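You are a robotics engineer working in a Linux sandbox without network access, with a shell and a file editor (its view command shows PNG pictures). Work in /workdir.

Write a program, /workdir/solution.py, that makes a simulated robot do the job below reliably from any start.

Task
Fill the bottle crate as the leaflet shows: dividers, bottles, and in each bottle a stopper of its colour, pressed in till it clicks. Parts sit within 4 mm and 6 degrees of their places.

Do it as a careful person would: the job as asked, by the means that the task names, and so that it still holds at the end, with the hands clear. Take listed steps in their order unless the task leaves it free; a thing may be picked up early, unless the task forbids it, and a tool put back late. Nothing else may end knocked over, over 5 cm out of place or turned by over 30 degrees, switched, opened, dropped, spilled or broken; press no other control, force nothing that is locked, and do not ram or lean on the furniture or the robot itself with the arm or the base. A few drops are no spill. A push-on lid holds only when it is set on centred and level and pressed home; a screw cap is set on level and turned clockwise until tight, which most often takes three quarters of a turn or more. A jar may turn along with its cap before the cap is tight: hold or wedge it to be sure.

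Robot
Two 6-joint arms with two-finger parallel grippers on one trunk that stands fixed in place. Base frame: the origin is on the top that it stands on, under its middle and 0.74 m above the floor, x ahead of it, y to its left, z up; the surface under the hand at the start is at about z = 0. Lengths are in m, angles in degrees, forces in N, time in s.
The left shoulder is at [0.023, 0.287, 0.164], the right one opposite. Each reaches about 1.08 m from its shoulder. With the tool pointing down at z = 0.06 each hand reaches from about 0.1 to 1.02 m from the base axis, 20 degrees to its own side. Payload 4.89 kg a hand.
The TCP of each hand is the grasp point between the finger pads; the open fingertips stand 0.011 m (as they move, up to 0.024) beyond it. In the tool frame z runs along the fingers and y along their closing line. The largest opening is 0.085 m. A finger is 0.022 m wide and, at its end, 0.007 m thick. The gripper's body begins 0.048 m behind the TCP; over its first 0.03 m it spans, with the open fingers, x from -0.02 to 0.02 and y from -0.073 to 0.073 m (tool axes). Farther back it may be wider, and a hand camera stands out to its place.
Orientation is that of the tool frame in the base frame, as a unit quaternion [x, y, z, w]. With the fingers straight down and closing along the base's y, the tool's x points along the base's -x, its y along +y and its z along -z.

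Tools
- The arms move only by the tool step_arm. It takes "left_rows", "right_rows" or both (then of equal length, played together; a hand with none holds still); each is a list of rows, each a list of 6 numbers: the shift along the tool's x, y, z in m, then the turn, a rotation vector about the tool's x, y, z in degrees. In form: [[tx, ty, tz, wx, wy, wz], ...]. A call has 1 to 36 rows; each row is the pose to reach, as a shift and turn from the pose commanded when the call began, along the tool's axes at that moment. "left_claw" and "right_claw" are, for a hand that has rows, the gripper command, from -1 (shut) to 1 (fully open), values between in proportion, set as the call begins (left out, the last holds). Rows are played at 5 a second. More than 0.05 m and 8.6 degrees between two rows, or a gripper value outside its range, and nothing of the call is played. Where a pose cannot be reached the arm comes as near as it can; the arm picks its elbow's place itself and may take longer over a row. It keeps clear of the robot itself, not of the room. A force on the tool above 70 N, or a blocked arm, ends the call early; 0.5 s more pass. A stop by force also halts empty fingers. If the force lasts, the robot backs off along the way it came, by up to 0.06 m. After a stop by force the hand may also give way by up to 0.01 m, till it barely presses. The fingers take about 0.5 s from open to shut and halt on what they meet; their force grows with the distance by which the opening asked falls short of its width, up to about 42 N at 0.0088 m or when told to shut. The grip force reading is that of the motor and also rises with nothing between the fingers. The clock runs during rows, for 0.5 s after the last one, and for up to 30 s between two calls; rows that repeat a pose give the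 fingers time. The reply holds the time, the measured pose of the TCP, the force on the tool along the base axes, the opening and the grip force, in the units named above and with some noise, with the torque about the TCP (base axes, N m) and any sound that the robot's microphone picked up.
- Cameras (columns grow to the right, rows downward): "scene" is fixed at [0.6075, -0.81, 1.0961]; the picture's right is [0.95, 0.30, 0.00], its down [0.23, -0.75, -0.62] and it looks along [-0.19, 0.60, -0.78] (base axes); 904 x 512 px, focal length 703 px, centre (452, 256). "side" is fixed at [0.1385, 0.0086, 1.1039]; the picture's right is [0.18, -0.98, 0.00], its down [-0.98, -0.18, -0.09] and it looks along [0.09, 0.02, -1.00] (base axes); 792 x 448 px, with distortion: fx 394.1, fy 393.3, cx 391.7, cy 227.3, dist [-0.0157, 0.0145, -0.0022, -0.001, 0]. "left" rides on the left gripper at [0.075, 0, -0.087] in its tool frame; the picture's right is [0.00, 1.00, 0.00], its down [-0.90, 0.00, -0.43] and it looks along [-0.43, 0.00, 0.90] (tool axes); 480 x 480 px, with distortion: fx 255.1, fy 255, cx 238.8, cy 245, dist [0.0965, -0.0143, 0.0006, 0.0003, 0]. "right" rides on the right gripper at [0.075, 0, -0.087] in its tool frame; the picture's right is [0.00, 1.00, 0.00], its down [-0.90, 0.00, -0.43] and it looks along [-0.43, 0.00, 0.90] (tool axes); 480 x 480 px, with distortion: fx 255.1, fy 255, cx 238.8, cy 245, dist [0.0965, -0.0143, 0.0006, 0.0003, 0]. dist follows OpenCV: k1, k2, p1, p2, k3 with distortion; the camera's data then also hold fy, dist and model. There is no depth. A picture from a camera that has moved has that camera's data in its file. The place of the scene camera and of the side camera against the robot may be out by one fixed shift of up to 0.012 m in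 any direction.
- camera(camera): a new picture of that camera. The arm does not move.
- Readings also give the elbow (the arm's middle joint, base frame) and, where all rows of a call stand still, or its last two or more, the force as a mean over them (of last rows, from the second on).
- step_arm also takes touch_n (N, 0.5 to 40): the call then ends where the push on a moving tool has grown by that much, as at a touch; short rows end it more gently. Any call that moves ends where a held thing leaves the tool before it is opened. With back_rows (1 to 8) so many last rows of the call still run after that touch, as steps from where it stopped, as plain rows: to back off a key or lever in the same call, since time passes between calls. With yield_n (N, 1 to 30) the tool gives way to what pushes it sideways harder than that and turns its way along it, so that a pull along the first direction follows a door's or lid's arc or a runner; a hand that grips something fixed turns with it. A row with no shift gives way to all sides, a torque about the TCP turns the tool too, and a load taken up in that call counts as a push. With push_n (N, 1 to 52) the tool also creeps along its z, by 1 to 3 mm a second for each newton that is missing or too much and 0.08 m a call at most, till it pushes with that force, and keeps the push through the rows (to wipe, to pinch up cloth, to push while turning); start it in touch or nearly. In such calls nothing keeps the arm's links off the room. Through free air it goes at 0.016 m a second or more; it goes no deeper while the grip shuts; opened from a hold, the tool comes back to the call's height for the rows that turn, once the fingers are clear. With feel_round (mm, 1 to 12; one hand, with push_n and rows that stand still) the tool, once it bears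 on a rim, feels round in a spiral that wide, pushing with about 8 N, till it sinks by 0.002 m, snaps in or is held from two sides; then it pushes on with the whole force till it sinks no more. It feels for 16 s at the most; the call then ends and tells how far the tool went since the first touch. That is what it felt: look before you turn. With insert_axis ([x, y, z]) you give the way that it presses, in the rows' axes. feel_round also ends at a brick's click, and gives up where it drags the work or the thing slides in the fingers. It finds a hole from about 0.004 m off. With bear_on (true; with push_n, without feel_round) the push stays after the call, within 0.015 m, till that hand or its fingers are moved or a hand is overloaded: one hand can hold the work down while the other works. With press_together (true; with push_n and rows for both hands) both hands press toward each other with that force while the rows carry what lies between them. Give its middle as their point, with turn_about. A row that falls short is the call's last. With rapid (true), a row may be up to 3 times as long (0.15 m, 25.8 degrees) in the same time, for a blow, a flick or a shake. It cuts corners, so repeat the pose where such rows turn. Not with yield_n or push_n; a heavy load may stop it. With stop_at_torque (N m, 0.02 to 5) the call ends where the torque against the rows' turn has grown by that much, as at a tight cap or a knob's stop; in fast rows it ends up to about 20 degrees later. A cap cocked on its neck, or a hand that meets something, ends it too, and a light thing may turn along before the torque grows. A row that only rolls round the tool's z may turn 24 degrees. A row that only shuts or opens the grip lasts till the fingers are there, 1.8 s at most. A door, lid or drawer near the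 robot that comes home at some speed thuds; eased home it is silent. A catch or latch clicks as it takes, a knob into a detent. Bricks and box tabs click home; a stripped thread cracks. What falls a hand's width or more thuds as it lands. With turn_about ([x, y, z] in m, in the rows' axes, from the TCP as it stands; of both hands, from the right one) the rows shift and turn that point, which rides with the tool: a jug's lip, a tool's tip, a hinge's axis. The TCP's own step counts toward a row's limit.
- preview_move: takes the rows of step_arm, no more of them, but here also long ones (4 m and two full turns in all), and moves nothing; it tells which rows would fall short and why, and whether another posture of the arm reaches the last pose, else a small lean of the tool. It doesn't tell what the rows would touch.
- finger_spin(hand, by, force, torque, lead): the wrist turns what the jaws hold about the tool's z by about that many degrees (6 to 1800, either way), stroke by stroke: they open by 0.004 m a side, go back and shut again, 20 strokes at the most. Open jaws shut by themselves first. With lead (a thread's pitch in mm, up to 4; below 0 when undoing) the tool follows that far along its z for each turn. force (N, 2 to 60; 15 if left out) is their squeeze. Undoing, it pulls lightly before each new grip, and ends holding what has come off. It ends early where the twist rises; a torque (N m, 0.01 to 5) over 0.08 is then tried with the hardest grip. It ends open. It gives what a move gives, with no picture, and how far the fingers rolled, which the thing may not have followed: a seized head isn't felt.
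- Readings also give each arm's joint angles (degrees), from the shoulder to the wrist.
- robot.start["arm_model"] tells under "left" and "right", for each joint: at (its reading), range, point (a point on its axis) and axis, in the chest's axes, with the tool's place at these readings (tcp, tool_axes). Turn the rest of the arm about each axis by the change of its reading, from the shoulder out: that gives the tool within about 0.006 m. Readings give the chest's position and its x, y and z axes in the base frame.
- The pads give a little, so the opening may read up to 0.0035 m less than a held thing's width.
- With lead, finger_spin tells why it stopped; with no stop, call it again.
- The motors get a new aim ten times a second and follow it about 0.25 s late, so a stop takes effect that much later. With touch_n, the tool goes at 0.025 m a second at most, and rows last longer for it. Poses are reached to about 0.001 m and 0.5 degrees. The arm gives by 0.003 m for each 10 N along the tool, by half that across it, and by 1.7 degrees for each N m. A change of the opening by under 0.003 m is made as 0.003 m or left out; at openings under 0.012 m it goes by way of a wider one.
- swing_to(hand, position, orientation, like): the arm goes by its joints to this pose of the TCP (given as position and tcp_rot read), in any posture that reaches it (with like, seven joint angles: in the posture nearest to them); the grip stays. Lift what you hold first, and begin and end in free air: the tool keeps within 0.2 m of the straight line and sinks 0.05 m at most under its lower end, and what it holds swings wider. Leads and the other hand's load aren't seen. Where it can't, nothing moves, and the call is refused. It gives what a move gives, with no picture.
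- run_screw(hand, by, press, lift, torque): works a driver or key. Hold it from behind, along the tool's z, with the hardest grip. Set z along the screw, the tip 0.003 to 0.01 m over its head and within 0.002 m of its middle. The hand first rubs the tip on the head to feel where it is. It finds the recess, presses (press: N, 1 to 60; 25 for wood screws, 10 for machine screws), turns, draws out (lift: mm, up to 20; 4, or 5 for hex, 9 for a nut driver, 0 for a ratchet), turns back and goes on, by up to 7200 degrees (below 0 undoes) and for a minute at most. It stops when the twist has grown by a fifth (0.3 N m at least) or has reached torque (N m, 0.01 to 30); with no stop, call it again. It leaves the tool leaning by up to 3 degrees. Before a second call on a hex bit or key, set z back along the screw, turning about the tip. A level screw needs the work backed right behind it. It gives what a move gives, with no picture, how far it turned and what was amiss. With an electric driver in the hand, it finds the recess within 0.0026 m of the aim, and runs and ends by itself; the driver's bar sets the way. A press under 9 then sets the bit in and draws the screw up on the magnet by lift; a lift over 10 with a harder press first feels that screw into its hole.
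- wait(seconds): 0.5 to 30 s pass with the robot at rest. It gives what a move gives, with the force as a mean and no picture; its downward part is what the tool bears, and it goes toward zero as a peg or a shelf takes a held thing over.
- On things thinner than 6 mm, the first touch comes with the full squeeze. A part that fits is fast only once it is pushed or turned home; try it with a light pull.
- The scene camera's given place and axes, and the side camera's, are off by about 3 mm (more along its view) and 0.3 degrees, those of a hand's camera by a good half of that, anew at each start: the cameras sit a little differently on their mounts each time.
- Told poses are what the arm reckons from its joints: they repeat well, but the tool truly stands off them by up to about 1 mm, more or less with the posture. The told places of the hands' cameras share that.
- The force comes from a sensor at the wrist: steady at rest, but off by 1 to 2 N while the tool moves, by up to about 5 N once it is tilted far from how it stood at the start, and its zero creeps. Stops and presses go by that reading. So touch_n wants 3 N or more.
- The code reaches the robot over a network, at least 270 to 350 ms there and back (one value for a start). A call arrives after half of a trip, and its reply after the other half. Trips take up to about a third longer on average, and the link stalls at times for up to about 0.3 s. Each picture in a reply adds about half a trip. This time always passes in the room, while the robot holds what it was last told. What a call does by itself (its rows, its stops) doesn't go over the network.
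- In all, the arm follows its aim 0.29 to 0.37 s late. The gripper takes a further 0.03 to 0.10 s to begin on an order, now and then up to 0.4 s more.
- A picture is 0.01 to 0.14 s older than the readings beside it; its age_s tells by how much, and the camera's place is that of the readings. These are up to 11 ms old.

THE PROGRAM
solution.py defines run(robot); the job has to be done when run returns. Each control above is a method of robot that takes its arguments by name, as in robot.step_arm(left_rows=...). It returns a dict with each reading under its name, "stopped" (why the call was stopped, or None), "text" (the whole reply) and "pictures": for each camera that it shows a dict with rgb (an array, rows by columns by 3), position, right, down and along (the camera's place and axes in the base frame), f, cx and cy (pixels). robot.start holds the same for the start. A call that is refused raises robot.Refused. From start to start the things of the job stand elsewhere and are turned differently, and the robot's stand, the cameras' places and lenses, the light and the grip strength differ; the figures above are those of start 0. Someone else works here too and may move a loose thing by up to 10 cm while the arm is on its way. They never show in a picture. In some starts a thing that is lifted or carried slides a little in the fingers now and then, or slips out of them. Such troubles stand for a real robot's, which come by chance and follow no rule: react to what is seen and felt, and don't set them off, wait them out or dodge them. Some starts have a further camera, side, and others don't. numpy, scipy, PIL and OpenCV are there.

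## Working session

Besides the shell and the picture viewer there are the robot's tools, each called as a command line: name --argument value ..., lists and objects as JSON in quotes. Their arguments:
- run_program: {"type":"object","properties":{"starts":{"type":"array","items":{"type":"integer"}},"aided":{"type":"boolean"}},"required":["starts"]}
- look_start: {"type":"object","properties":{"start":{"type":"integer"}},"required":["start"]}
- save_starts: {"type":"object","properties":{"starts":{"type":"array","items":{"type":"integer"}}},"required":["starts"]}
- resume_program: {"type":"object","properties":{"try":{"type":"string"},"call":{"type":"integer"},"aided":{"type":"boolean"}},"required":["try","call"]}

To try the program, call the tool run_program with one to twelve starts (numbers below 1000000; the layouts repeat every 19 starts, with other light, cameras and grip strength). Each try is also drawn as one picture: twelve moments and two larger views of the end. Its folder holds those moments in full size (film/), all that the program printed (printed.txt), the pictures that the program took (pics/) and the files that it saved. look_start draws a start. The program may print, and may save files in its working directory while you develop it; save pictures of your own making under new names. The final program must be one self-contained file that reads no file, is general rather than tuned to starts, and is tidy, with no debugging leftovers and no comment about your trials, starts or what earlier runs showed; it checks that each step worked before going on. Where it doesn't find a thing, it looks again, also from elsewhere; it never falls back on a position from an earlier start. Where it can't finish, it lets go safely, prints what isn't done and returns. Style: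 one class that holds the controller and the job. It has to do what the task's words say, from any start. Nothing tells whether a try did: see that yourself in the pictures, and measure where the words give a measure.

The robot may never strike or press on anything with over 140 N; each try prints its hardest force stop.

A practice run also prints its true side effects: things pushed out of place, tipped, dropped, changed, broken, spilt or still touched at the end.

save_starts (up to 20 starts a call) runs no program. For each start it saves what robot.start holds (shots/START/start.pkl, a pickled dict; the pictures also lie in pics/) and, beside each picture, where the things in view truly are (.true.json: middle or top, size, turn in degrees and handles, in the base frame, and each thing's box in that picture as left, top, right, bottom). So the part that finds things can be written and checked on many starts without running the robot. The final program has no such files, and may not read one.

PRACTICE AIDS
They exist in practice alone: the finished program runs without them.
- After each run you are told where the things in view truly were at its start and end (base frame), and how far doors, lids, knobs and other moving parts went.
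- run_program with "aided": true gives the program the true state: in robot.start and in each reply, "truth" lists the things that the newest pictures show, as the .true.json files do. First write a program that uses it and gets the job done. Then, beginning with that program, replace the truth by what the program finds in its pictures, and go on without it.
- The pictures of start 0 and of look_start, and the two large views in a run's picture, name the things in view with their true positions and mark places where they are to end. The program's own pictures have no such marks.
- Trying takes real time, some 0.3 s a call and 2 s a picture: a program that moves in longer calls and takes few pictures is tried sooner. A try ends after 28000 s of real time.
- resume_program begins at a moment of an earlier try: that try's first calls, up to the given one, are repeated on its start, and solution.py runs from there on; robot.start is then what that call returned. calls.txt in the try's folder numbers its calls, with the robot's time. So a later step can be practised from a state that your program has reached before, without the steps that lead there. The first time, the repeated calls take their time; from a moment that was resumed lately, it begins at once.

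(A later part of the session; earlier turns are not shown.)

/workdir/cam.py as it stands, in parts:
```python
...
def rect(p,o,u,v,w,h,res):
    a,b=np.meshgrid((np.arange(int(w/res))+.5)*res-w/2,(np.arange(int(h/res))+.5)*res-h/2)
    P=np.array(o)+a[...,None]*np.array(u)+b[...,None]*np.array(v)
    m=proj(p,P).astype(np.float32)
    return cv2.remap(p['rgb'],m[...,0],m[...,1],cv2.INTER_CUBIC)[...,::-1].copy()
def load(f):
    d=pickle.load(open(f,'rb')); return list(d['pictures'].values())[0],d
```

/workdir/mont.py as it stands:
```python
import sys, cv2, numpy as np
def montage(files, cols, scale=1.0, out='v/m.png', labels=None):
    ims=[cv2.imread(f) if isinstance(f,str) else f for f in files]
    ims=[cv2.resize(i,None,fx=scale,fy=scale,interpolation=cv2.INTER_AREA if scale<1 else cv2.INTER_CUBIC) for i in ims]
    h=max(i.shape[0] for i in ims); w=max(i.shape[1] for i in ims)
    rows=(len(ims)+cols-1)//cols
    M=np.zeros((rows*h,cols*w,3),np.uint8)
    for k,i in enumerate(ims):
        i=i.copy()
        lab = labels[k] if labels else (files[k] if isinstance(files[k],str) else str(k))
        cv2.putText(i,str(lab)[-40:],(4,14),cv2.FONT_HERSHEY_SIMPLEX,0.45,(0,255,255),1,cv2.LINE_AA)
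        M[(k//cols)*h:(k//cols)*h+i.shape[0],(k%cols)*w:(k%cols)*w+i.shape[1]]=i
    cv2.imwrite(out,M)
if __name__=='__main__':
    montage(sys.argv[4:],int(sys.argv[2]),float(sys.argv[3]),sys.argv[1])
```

```bash
cd /workdir; cut -c1-260 runs/004_start1/printed.txt | grep -v '^park\|^l \|^r ' | head -75; d=runs/004_start1; python3 mont.py v/a.png 4 1 $d/{d0a,d0b,d0c,d0d,sideR0,sideR1,d1d,d2,b0,b2,b4,b5,s0,s2,s3,s4}.png;  python3 mont.py v/b.png 2 1.7 $d/{sideL0,sideR2}.png
```

```text
over t 4.5 [0.523, -0.1126, 0.1494] [0.045, 0.999, -0.001, -0.001] F [0.8, 0.2, 0.4] T [-0.02, 0.11, 0.0] w 0.0293 0.1 stopped: None
down t 6.5 [0.5231, -0.1116, 0.073] [0.044, 0.999, 0.002, 0.0] F [0.6, -0.1, 0.4] T [0.01, 0.09, -0.01] w 0.0293 0.0 stopped: None
shut t 8.2 [0.5234, -0.1117, 0.074] [0.044, 0.999, 0.002, 0.001] F [0.2, 0.1, 1.9] T [-0.03, 0.03, -0.02] w 0.0061 39.7 stopped: None
up t 10.8 [0.5228, -0.1115, 0.1594] [0.043, 0.999, -0.003, -0.002] F [0.2, -0.2, -0.6] T [0.03, 0.04, -0.03] w 0.0061 39.0 stopped: None
[([0.523, -0.112, 0.129], -5.0, 0), ([0.519, -0.167, 0.044], -5.0, 0), ([0.521, -0.14, 0.013], -5.0, 0)]
go t 13.6 [0.3591, 0.1205, 0.1593] [-0.001, 1.0, 0.001, 0.0] F [0.0, 0.0, -0.3] T [0.0, 0.0, -0.02] w 0.0061 39.6 stopped: None
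[([0.359, 0.121, 0.129], 0.0, 0), ([0.519, -0.167, 0.044], -5.0, 0)]
go t 14.9 [0.3603, 0.1213, 0.14] [-0.001, 1.0, -0.003, 0.004] F [0.3, 0.2, -0.1] T [-0.03, 0.04, 0.0] w 0.0061 39.4 stopped: None
[([0.361, 0.121, 0.11], 0.0, 0), ([0.519, -0.167, 0.044], -5.0, 0)]
ins t 29.0 [0.3603, 0.1207, 0.0903] [-0.001, 1.0, 0.001, 0.0] F [0.2, 0.1, -0.2] T [-0.02, 0.03, 0.0] w 0.0061 39.6 stopped: stopped in row 13 (right hand): the force on the tool changed by as much as was asked; the commanded pose now lies on the row's line, a
    > stopped in row 13 (right hand): the force on the tool changed by as much as was asked; the commanded pose now lies on the row's line, as far along as the tool got
[([0.361, 0.121, 0.06], 0.0, 0), ([0.519, -0.167, 0.044], -5.0, 0)] [([0.36, 0.09, 0.035], -90.0, 0)]
feel t 46.5 [0.3631, 0.1204, 0.0903] [-0.005, 1.0, 0.002, -0.001] F [-2.4, 3.2, 7.2] T [-0.01, 0.09, -0.17] w 0.0061 39.1 stopped: None
    > the right tool went since the first touch: [0.0029, -0.0004, 0.0]
[([0.363, 0.121, 0.06], 0.0, 0), ([0.519, -0.167, 0.044], -5.0, 0)] [([0.363, 0.09, 0.035], -90.0, 0)]
open t 49.4 [0.3631, 0.1204, 0.0903] [-0.005, 1.0, 0.002, -0.002] F [0.1, 0.4, 0.1] T [-0.07, 0.01, 0.01] w 0.0258 0.1 stopped: None
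up t 51.0 [0.363, 0.1192, 0.1975] [0.0, 1.0, 0.002, -0.001] F [0.4, 0.3, -0.6] T [-0.07, 0.06, -0.03] w 0.0258 0.1 stopped: None
[([0.363, 0.121, 0.04], 0.0, 0), ([0.519, -0.167, 0.044], -5.0, 0)] [([0.363, 0.09, 0.035], -90.0, 0)]
over t 53.9 [0.5184, -0.1682, 0.151] [0.044, 0.999, -0.002, 0.002] F [0.1, 0.0, -0.7] T [-0.03, 0.02, -0.01] w 0.03 0.0 stopped: None
down t 56.0 [0.5189, -0.168, 0.0732] [0.044, 0.999, 0.001, -0.002] F [0.4, 0.1, 0.0] T [-0.03, 0.06, 0.0] w 0.03 0.1 stopped: None
shut t 57.8 [0.5194, -0.1674, 0.0734] [0.043, 0.999, -0.002, 0.001] F [0.0, -0.1, 0.6] T [-0.04, 0.1, -0.01] w 0.0061 39.7 stopped: None
up t 60.4 [0.5187, -0.1684, 0.1598] [0.044, 0.999, 0.002, 0.001] F [0.2, 0.5, -0.6] T [-0.08, 0.02, -0.03] w 0.0061 39.2 stopped: None
[([0.363, 0.121, 0.04], 0.0, 0), ([0.519, -0.168, 0.131], -5.0, 0), ([0.521, -0.14, 0.013], -5.0, 0)]
go t 63.0 [0.36, 0.0587, 0.1602] [0.002, 1.0, 0.0, -0.003] F [0.1, 0.0, -0.9] T [0.0, 0.01, -0.01] w 0.0061 39.5 stopped: None
[([0.363, 0.121, 0.04], 0.0, 0), ([0.36, 0.059, 0.131], 0.0, 0)]
go t 64.3 [0.36, 0.0586, 0.1396] [-0.003, 1.0, -0.001, 0.003] F [0.4, 0.3, 0.2] T [-0.07, 0.05, -0.01] w 0.0061 39.7 stopped: None
[([0.363, 0.121, 0.04], 0.0, 0), ([0.36, 0.059, 0.11], 0.0, 0)]
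ins t 66.4 [0.3599, 0.0584, 0.1312] [-0.003, 1.0, -0.001, 0.003] F [0.2, -0.2, -0.5] T [0.01, 0.06, -0.01] w 0.0061 39.3 stopped: stopped in row 4 (right hand): the force on the tool changed by as much as was asked; the commanded pose now lies on the row's lin
    > stopped in row 4 (right hand): the force on the tool changed by as much as was asked; the commanded pose now lies on the row's line, as far along as the tool got
[([0.363, 0.121, 0.04], 0.0, 0), ([0.36, 0.059, 0.102], 0.0, 0)] [([0.363, 0.09, 0.035], -90.0, 0)]
feel t 76.5 [0.3676, 0.059, 0.1066] [-0.002, 0.997, 0.0, -0.071] F [-0.4, 0.0, 0.4] T [-0.02, -0.02, -0.01] w 0.0061 39.5 stopped: stopped in row 10 (right hand): it sank and bears again, or is held from two sides; the commanded pose is now the measured one
    > the right tool went since the first touch: [0.0071, 0.0, -0.024]
    > stopped in row 10 (right hand): it sank and bears again, or is held from two sides; the commanded pose is now the measured one
[([0.363, 0.121, 0.04], 0.0, 0), ([0.362, 0.059, 0.08], 0.0, 21)] [([0.362, 0.09, 0.035], -90.0, 0)]
open t 78.9 [0.3678, 0.0588, 0.1066] [-0.002, 0.997, 0.0, -0.071] F [0.2, 0.2, 0.1] T [-0.04, 0.03, 0.0] w 0.0258 0.2 stopped: None
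up t 80.6 [0.3677, 0.0586, 0.1996] [-0.002, 0.997, 0.0, -0.071] F [0.1, 0.2, 0.0] T [-0.03, 0.03, -0.02] w 0.0258 0.1 stopped: None
[([0.363, 0.121, 0.04], 0.0, 0), ([0.36, 0.059, 0.077], 0.0, 24), ([0.521, -0.14, 0.013], -5.0, 0)] [([0.362, 0.09, 0.035], -90.0, 0)]
over t 86.5 [0.418, 0.3194, 0.2198] [-0.002, 1.0, 0.0, 0.001] F [0.1, 0.0, -0.3] T [-0.01, 0.03, 0.01] w 0.0551 0.1 stopped: None
down t 88.6 [0.4196, 0.319, 0.1452] [0.003, 1.0, 0.001, 0.0] F [0.2, 0.2, -0.1] T [-0.04, 0.02, 0.02] w 0.0551 0.0 stopped: None
shut t 90.8 [0.4194, 0.3192, 0.1455] [-0.001, 1.0, 0.0, -0.001] F [-0.3, 0.3, 2.9] T [-0.06, 0.15, 0.02] w 0.03 40.6 stopped: None
up t 94.1 [0.4184, 0.3195, 0.3191] [-0.001, 1.0, 0.001, 0.0] F [-0.3, -0.2, -4.5] T [0.02, -0.05, 0.02] w 0.03 40.2 stopped: None
[([0.418, 0.319, 0.249], 69.0, 1), ([0.178, 0.382, 0.075], 176.0, 0)]
go t 96.9 [0.3908, 0.0895, 0.3209] [-0.001, 1.0, -0.002, 0.0] F [0.5, 0.3, -3.9] T [-0.03, 0.07, 0.0] w 0.03 40.6 stopped: None
go t 98.6 [0.3907, 0.0899, 0.2303] [-0.001, 1.0, -0.002, 0.0] F [0.2, 0.1, -3.7] T [-0.03, 0.0, 0.01] w 0.03 40.4 stopped: None
[([0.39, 0.09, 0.16], 69.0, 1), ([0.178, 0.382, 0.075], 176.0, 0)]
ins t 111.3 [0.3914, 0.0906, 0.1536] [0.004, 1.0, -0.002, 0.0] F [0.7, -0.2, -4.1] T [-0.01, 0.01, 0.0] w 0.0296 40.2 stopped: stopped in row 18 (left hand): the force on the tool changed by as much as was asked; the commanded pose now lies on the row's line, 
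    > stopped in row 18 (left hand): the force on the tool changed by as much as was asked; the commanded pose now lies on the row's line, as far along as the tool got
[([0.39, 0.09, 0.083], 69.0, 0), ([0.178, 0.382, 0.075], 176.0, 0)] [([0.362, 0.09, 0.035], -90.0, 0)]
open t 113.2 [0.3915, 0.0906, 0.1536] [0.003, 1.0, 0.002, -0.002] F [0.4, -0.3, -0.7] T [0.03, 0.05, -0.01] w 0.0471 0.1 stopped: None
up t 114.9 [0.3911, 0.0908, 0.25] [0.004, 1.0, 0.001, -0.001] F [-0.2, 0.2, -0.5] T [-0.01, -0.02, -0.01] w 0.0471 0.0 stopped: None
[([0.391, 0.09, 0.083], 69.0, 0), ([0.178, 0.382, 0.075], 176.0, 0)] [([0.362, 0.09, 0.035], -90.0, 0)]
over t 121.2 [0.6087, -0.0325, 0.2996] [-0.002, 1.0, 0.001, 0.0] F [0.7, 0.1, -0.3] T [-0.02, 0.1, -0.02] w 0.0509 0.1 stopped: None
over t 123.5 [0.6087, -0.0338, 0.0799] [0.003, 1.0, 0.001, -0.002] F [-0.1, 0.1, 0.4] T [-0.02, 0.0, 0.02] w 0.0509 0.0 stopped: None
down t 125.5 [0.6094, -0.0332, 0.0362] [-0.003, 1.0, -0.001, 0.0] F [-0.1, 0.2, 0.3] T [-0.05, 0.01, 0.0] w 0.0509 0.1 stopped: None
shut t 127.2 [0.6092, -0.0331, 0.0363] [0.004, 1.0, 0.0, 0.0] F [0.0, 0.2, 0.0] T [-0.04, 0.0, -0.01] w 0.0296 40.5 stopped: None
up t 130.2 [0.6078, -0.0329, 0.3001] [-0.001, 1.0, 0.0, 0.002] F [0.3, 0.0, -0.8] T [-0.02, 0.04, -0.02] w 0.0296 40.9 stopped: None
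[([0.213, 0.021, 0.015], 131.0, 0), ([0.607, -0.033, 0.278], -74.0, 0)]
go t 133.3 [0.3909, 0.0894, 0.2493] [-0.001, 1.0, -0.001, -0.002] F [0.1, 0.2, -0.7] T [-0.04, 0.0, -0.01] w 0.0296 41.4 stopped: None
go t 135.3 [0.3912, 0.0904, 0.2] [-0.001, 1.0, 0.002, 0.002] F [0.4, 0.0, -0.1] T [-0.03, 0.05, 0.0] w 0.0296 40.7 stopped: None
[([0.213, 0.021, 0.015], 131.0, 0), ([0.39, 0.091, 0.178], -74.0, 0)]
ins t 145.9 [0.3913, 0.0907, 0.1821] [-0.001, 1.0, 0.002, 0.001] F [0.5, -0.2, 1.3] T [-0.04, 0.09, 0.0] w 0.0296 40.9 stopped: stopped in row 6 (right hand): the force on the tool changed by as much as was asked; the commanded pose now lies on the row's line,
    > stopped in row 6 (right hand): the force on the tool changed by as much as was asked; the commanded pose now lies on the row's line, as far along as the tool got
[([0.213, 0.021, 0.015], 131.0, 0), ([0.391, 0.091, 0.161], -74.0, 0)] [([0.391, 0.09, 0.083], 69.0, 0), ([0.178, 0.382, 0.075], 176.0, 0)]
push10 t 148.4 [0.3916, 0.091, 0.1819] [-0.001, 1.0, 0.003, 0.002] F [-0.4, -1.2, 10.7] T [-0.07, 0.14, 0.02] w 0.0296 40.1 stopped: None
[([0.213, 0.021, 0.015], 131.0, 0), ([0.391, 0.091, 0.16], -74.0, 0)] [([0.391, 0.091, 0.083], 69.0, 0), ([0.178, 0.382, 0.075], 176.0, 0)]
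push20 t 150.9 [0.3916, 0.0907, 0.1808] [-0.002, 1.0, 0.003, 0.004] F [0.0, -1.4, 17.4] T [-0.09, 0.13, 0.05] w 0.0296 41.0 stopped: None
    > heard: snap
[([0.213, 0.021, 0.015], 131.0, 0), ([0.391, 0.091, 0.159], -74.0, 0)] [([0.391, 0.091, 0.083], 69.0, 0), ([0.178, 0.382, 0.075], 176.0, 0)]
push30 t 153.5 [0.392, 0.0907, 0.1744] [0.0, 1.0, 0.003, 0.003] F [-1.4, -2.1, 26.7] T [-0.08, 0.08, 0.14] w 0.0296 41.2 stopped: None
[([0.213, 0.021, 0.015], 131.0, 0), ([0.391, 0.091, 0.159], -75.0, 0)] [([0.391, 0.091, 0.083], 68.0, 0), ([0.178, 0.382, 0.075], 176.0, 0)]
push40 t 156.0 [0.3928, 0.0908, 0.1573] [-0.001, 1.0, 0.0, 0.005] F [0.1, -2.7, 36.7] T [-0.33, 0.18, 0.06] w 0.0293 40.9 stopped: None
[([0.213, 0.021, 0.015], 131.0, 0), ([0.391, 0.091, 0.159], -75.0, 0)] [([0.391, 0.091, 0.083], 68.0, 0), ([0.178, 0.382, 0.075], 176.0, 0)]
push50 t 158.5 [0.3935, 0.0911, 0.1561] [0.0, 1.0, 0.001, 0.006] F [-3.2, -4.5, 49.1] T [-0.29, 0.15, 0.01] w 0.0293 40.5 stopped: None
[([0.213, 0.021, 0.015], 131.0, 0), ([0.392, 0.091, 0.159], -75.0, 0)] [([0.391, 0.091, 0.083], 68.0, 0), ([0.178, 0.382, 0.075], 176.0, 0)]
open t 161.4 [0.3935, 0.0912, 0.1562] [0.0, 1.0, 0.001, 0.007] F [0.2, -0.1, -0.4] T [0.0, 0.04, -0.01] w 0.0467 0.0 stopped: None
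```

View /workdir/v/a.png

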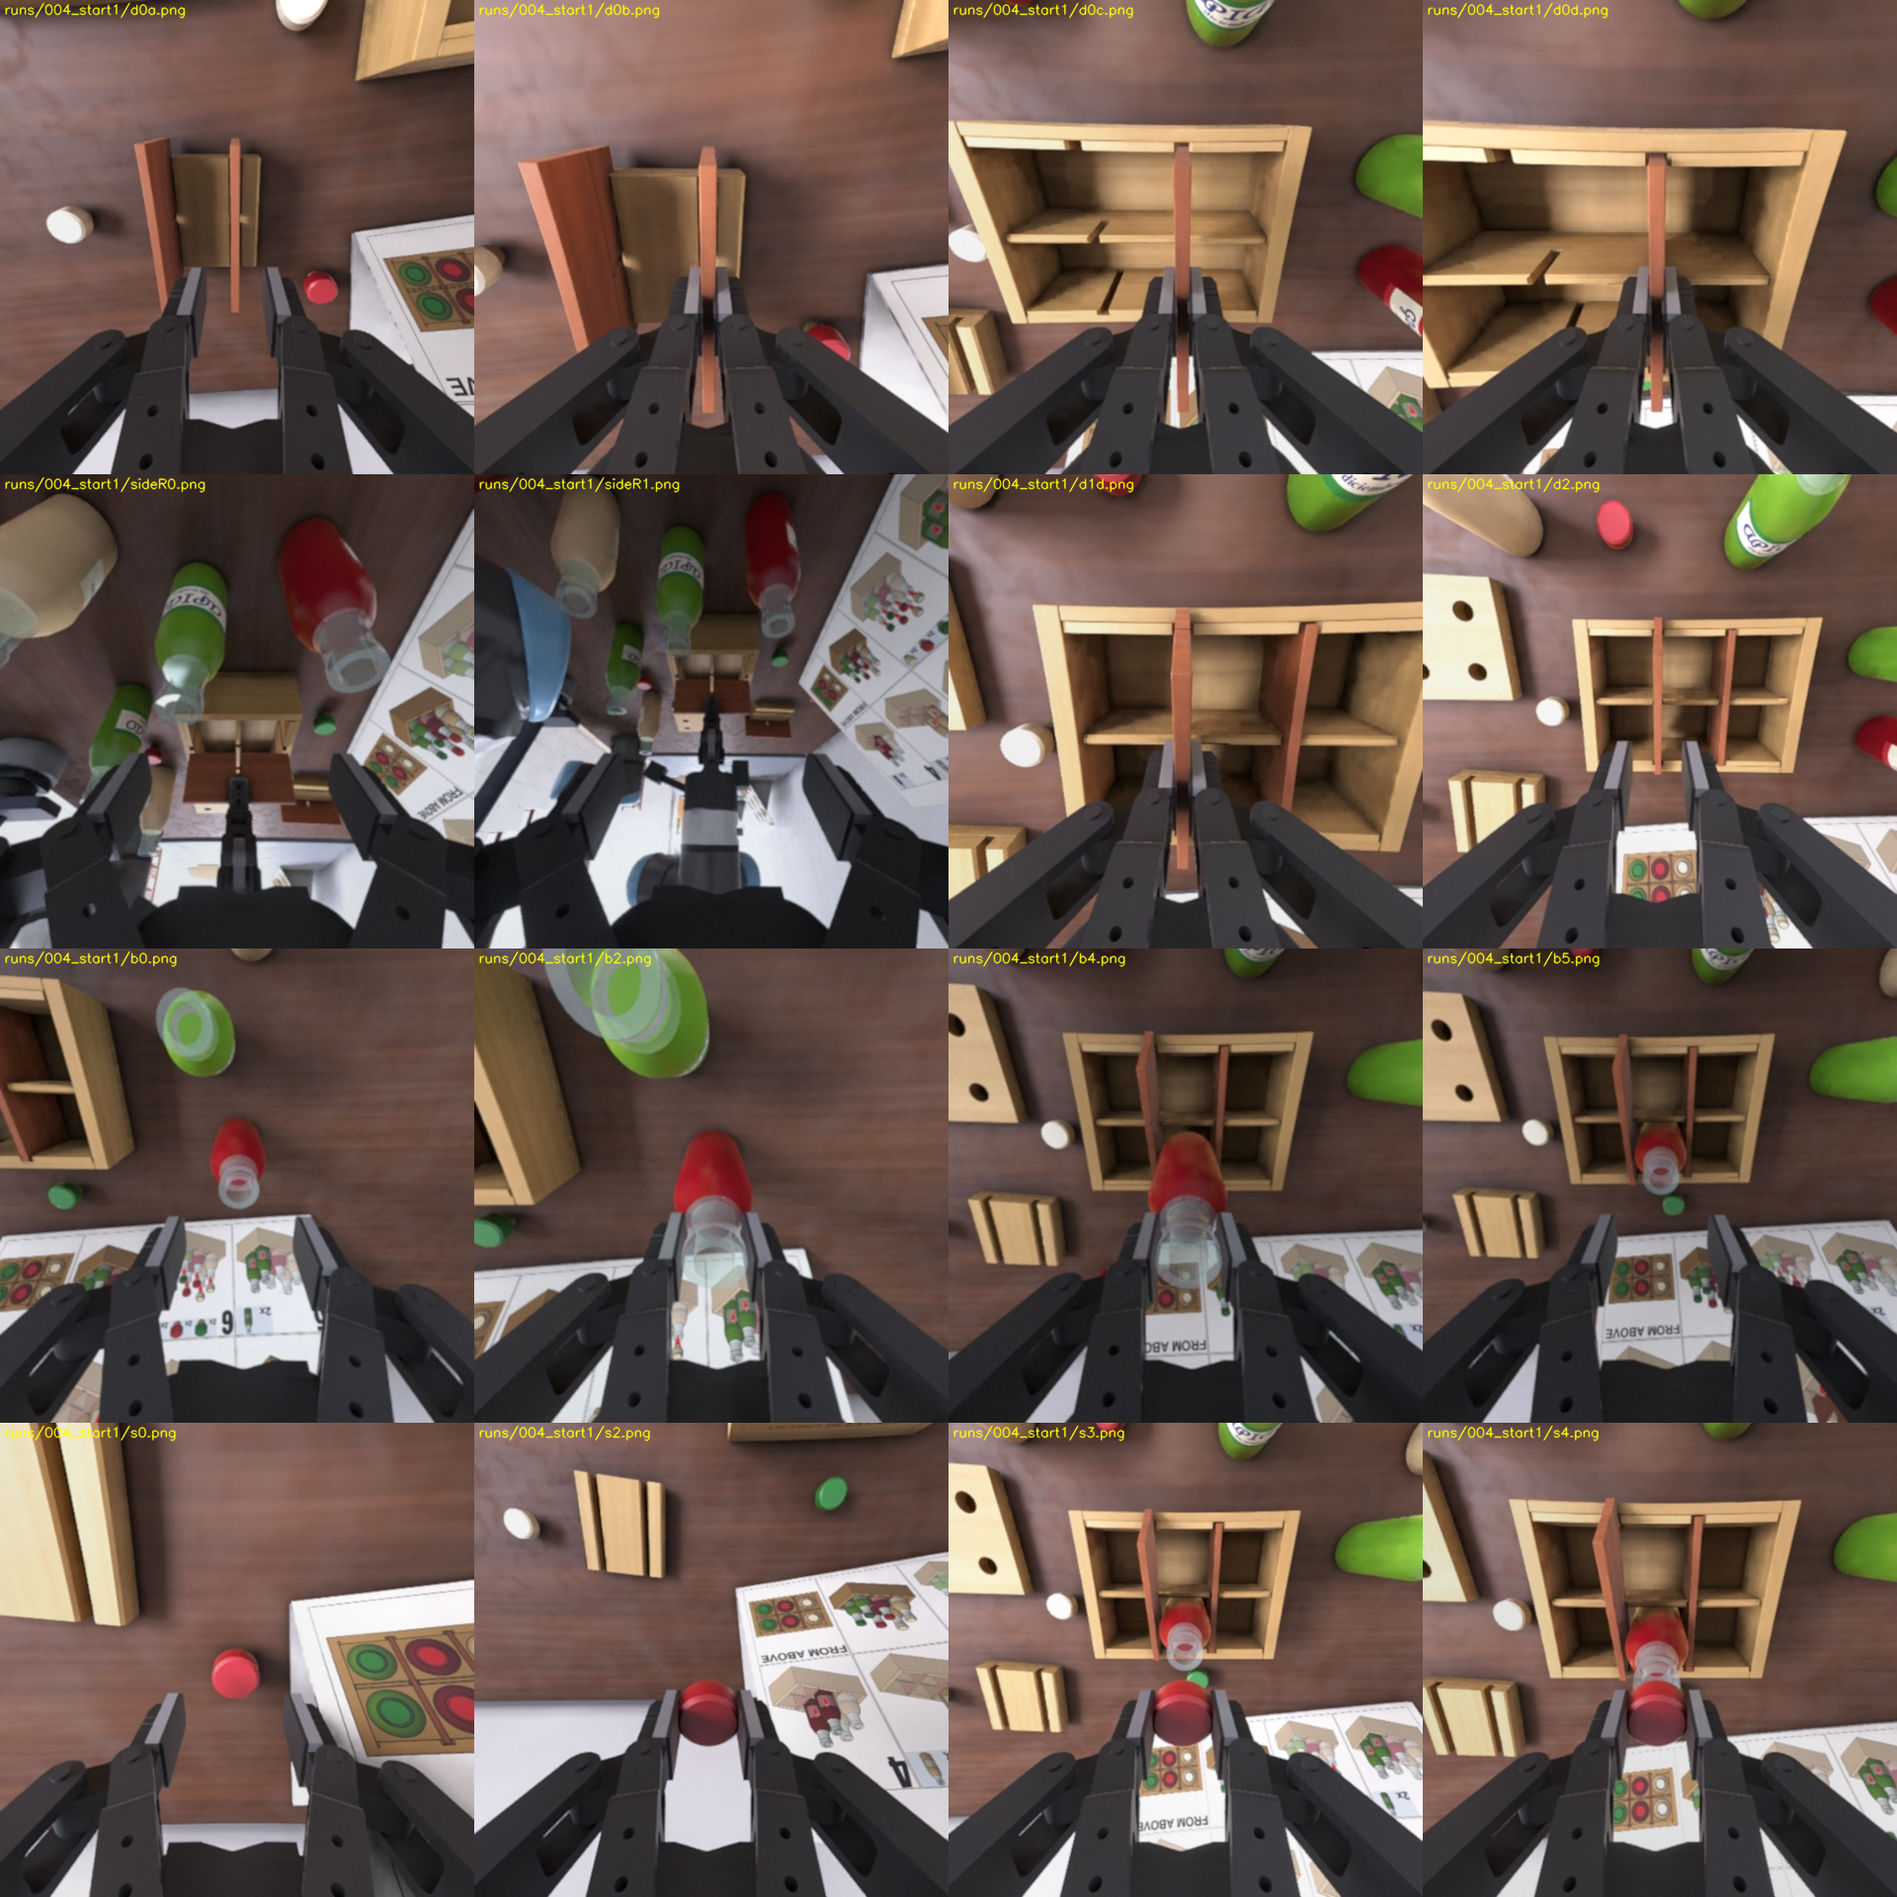

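View /workdir/v/b.png

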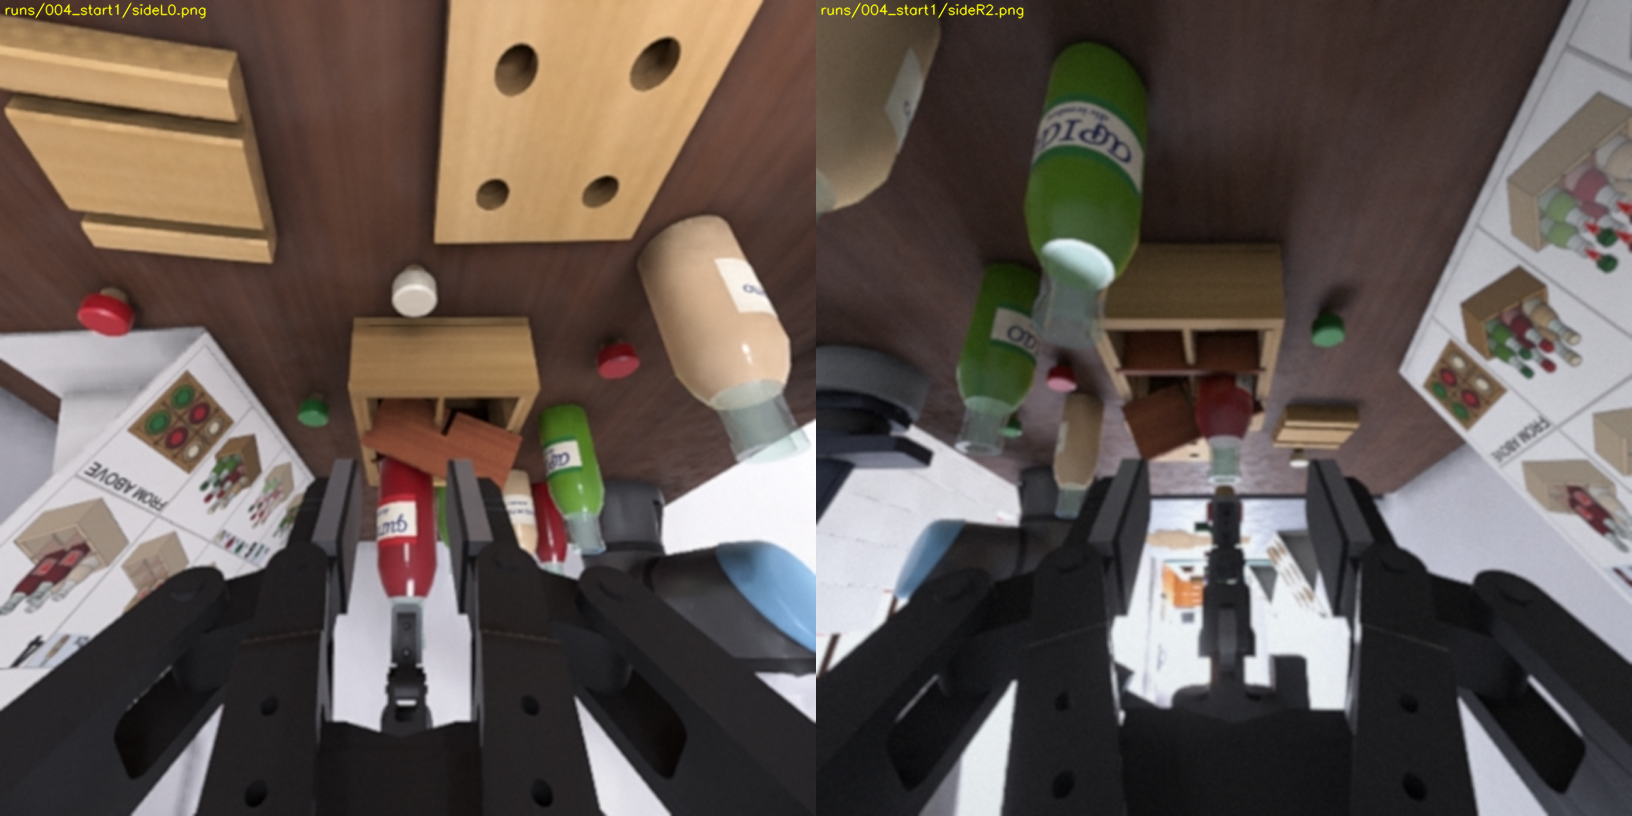

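```bash
cd /workdir
python3 - <<'EOF'
from cam import *; from lay import truth; from mont import montage
ims=[];labs=[]
for s,c in [(0,'side'),(1,'scene'),(3,'side'),(5,'scene'),(7,'scene'),(8,'scene'),(11,'scene'),(12,'scene'),(13,'scene'),(16,'scene'),(17,'scene'),(18,'scene')]:
    d=pickle.load(open(f'shots/{s}/start.pkl','rb'))
    im=rect(d['pictures'][c],[0.35,0.1,0],[0,-1,0],[-1,0,0],1.8,1.1,0.003)
    for y in np.arange(-.8,1.01,.1): cv2.line(im,(int((1.0-y)/.003),0),(int((1.0-y)/.003),400),(0,255,0) if abs(y-.6)<.01 or abs(y)<.01 else (90,90,0),1)
    for x in np.arange(-.2,.91,.1): cv2.line(im,(0,int((.9-x)/.003)),(600,int((.9-x)/.003)),(0,255,0) if abs(x-.8)<.01 or abs(x)<.01 else (90,90,0),1)
    ims.append(im); labs.append(f'{s}{c}')
montage(ims,3,1,'v/a.png',labs)
ims=[]
for s,c,h in [(1,'side','right'),(3,'scene','right'),(4,'scene','right'),(10,'scene','right'),(5,'side','right'),(12,'scene','left'),(12,'scene','right'),(17,'scene','right')]:
    d=pickle.load(open(f'shots/{s}/start.pkl','rb')); p=d['pictures'][c]; t=np.array(d[h+'_position'])
    im=rect(p,t+[0,0,0.09],[1,0,0] if s!=12 else [0,-1,0],[0,0,-1],0.24,0.28,0.0006)
    for k in range(-6,7): 
        cv2.line(im,(int(200+k*.02/.0006),0),(int(200+k*.02/.0006),470),(0,255,0) if k==0 else (160,160,0),1)
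    for k in range(-2,12): cv2.line(im,(0,int((.23-k*.02)/.0006)),(400,int((.23-k*.02)/.0006)),(0,255,0) if k in(0,5) else (160,160,0),1)
    ims.append(im); print(s,np.round(p['position']-t,2))
montage(ims,4,1,'v/b.png')
EOF
```

```text
1 [ 0.02 -0.49  0.1 ]
3 [-0.04 -0.41  0.32]
4 [-0.17 -0.46  0.34]
10 [-0.52 -0.37  0.38]
5 [-0.45 -0.66  0.18]
12 [-0.61 -0.21  0.49]
12 [-0.67  0.28  0.51]
17 [ 0.1  -0.64  0.33]
```

View /workdir/v/a.png

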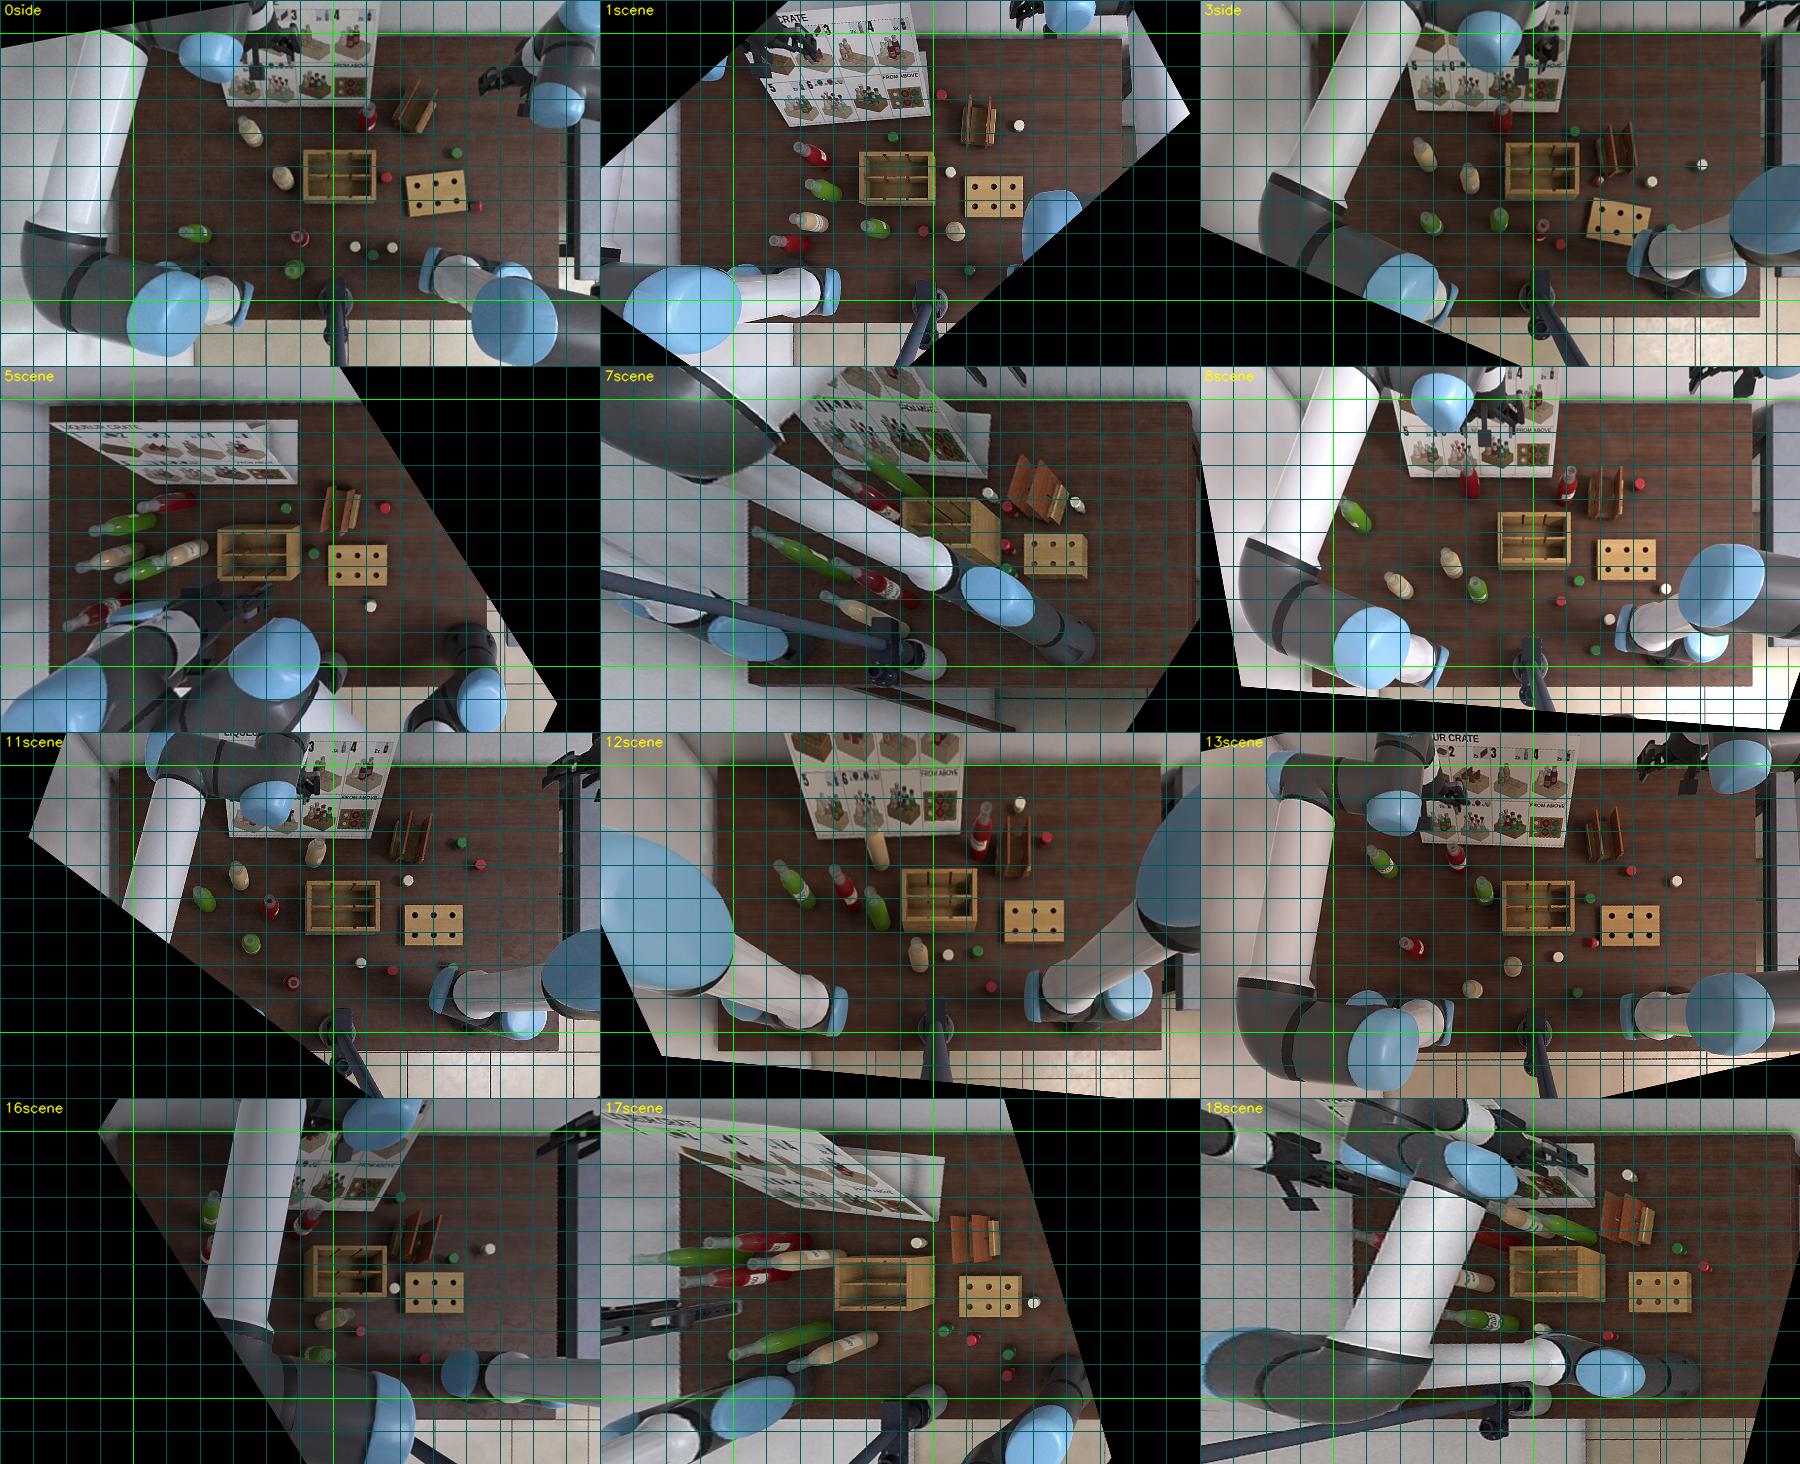

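View /workdir/v/b.png

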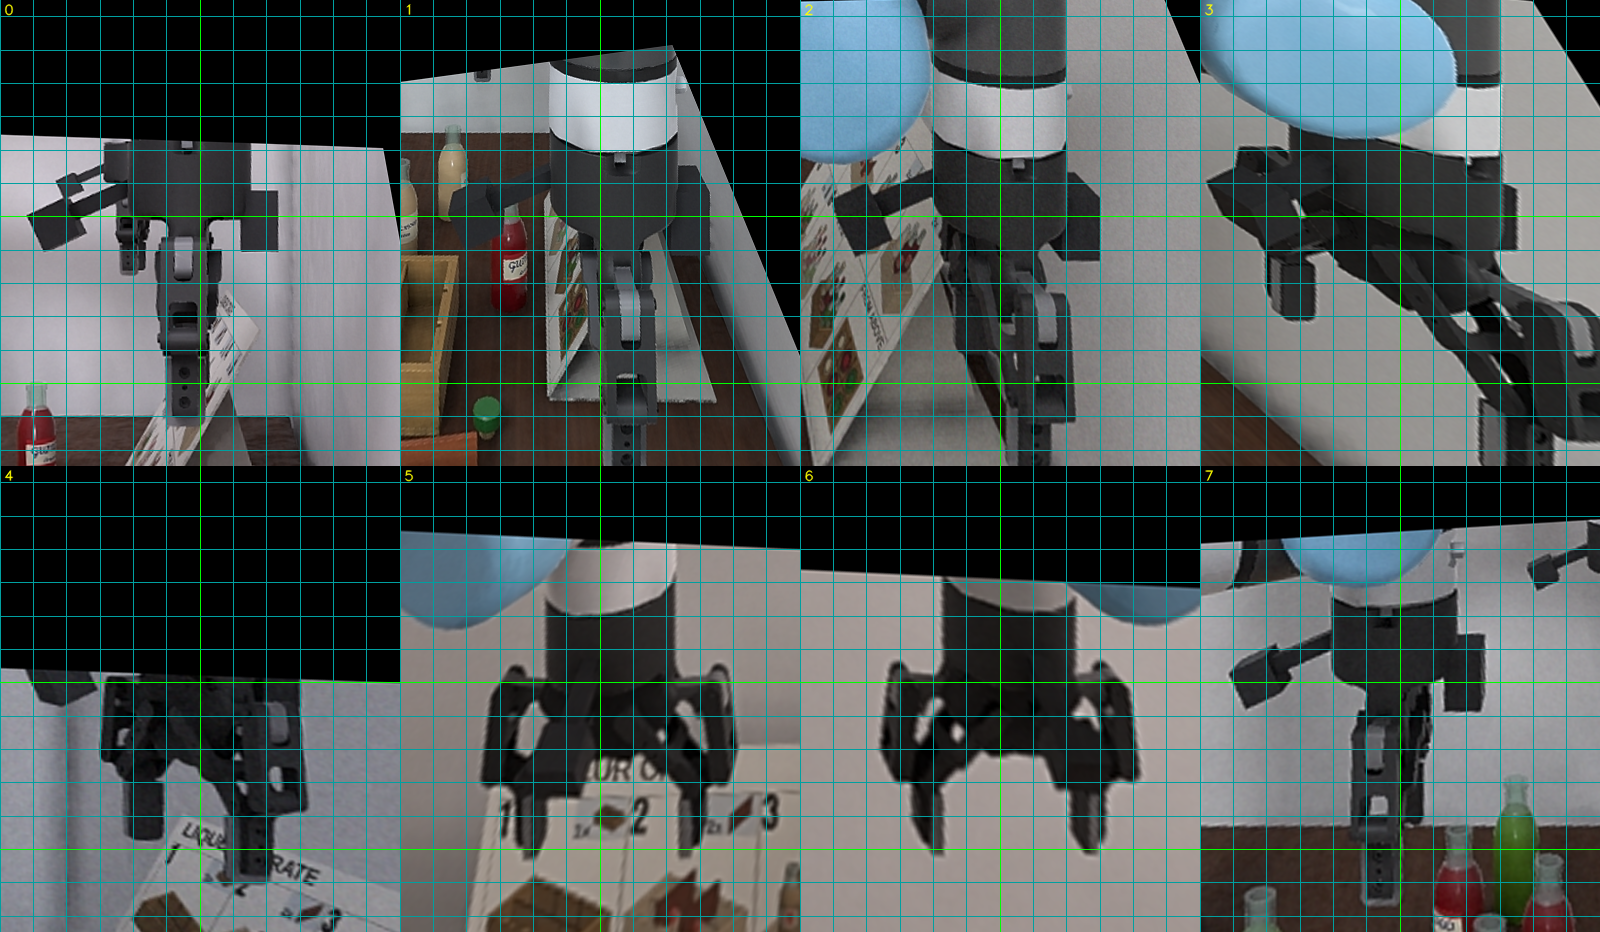

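View /workdir/runs/004_start1/film.png

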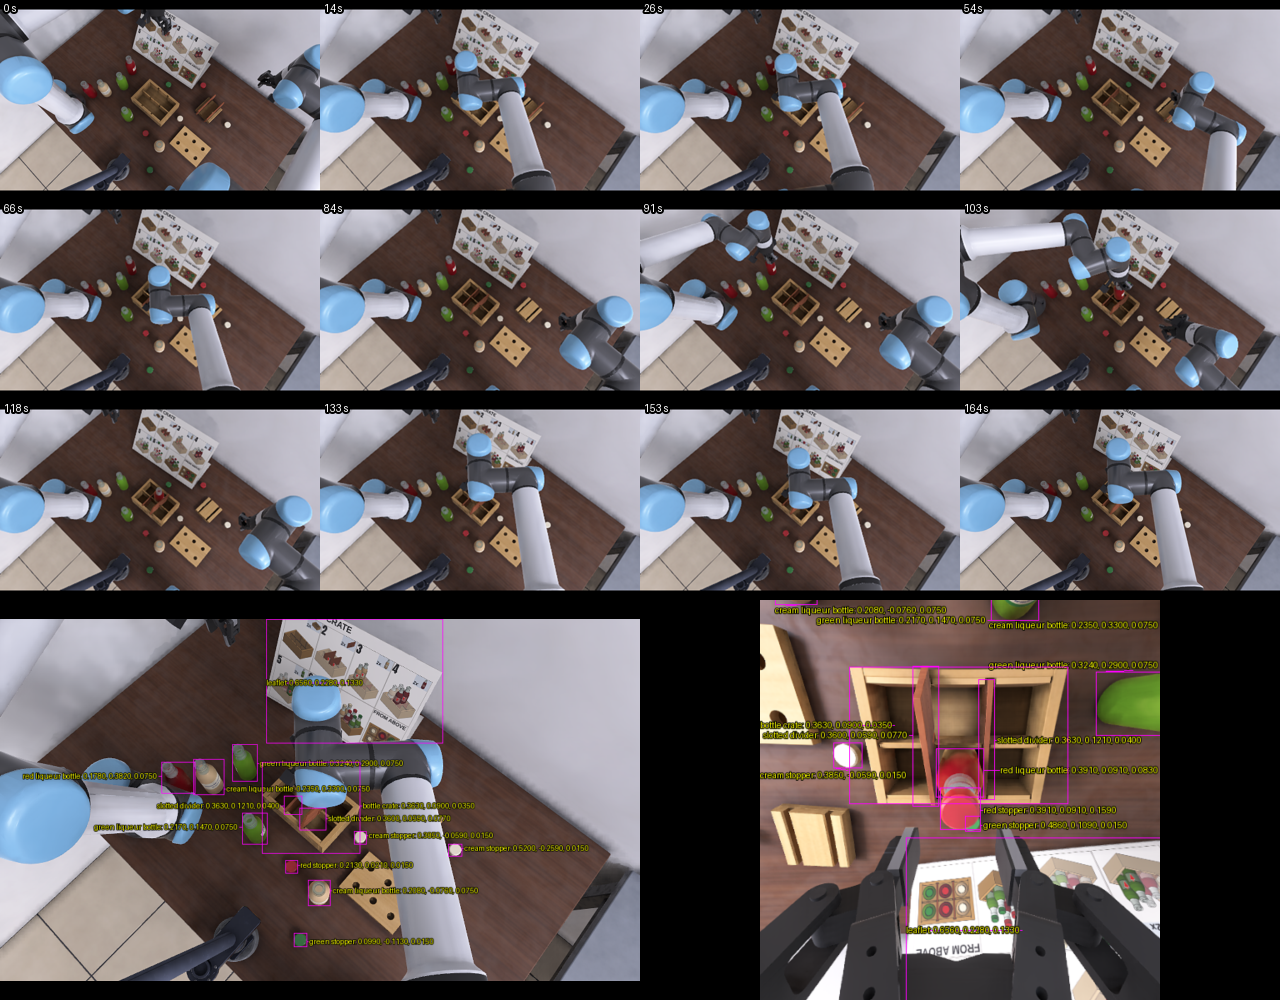

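```bash
cd /workdir
python3 - <<'EOF'
from cam import *; from lay import truth; from mont import montage
ims=[]
for s,c in [(1,'side'),(4,'side'),(17,'scene'),(7,'scene')]:
    d=pickle.load(open(f'shots/{s}/start.pkl','rb')); p=d['pictures'][c]
    im=rect(p,[-0.1,0,0.4],[1,0,0],[0,0,-1],0.5,0.9,0.0015)
    for k in range(-7,4): cv2.line(im,(int((.35+k*.05)/.0015),0),(int((.35+k*.05)/.0015),600),(0,255,0) if k==0 else (160,160,0),1)
    for k in range(0,17): cv2.line(im,(0,int((.85-k*.05)/.0015)),(400,int((.85-k*.05)/.0015)),(0,255,0) if k%10==0 else (160,160,0),1)
    ims.append(im)
d=pickle.load(open(f'shots/1/start.pkl','rb')); p=d['pictures']['side']
im=rect(p,[0.208,-0.076,0.075],[0.65,0.76,0],[0,0,-1],0.08,0.18,0.0003); print(p['position'])
for k in range(0,16): cv2.line(im,(0,int((.165-k*.01)/.0003)),(400,int((.165-k*.01)/.0003)),(0,255,0) if k%5==0 else (160,160,0),1)
ims.append(im)
montage(ims,5,1,'v/b.png')
EOF
```

```text
[ 0.6703 -0.7726  0.3761]
```

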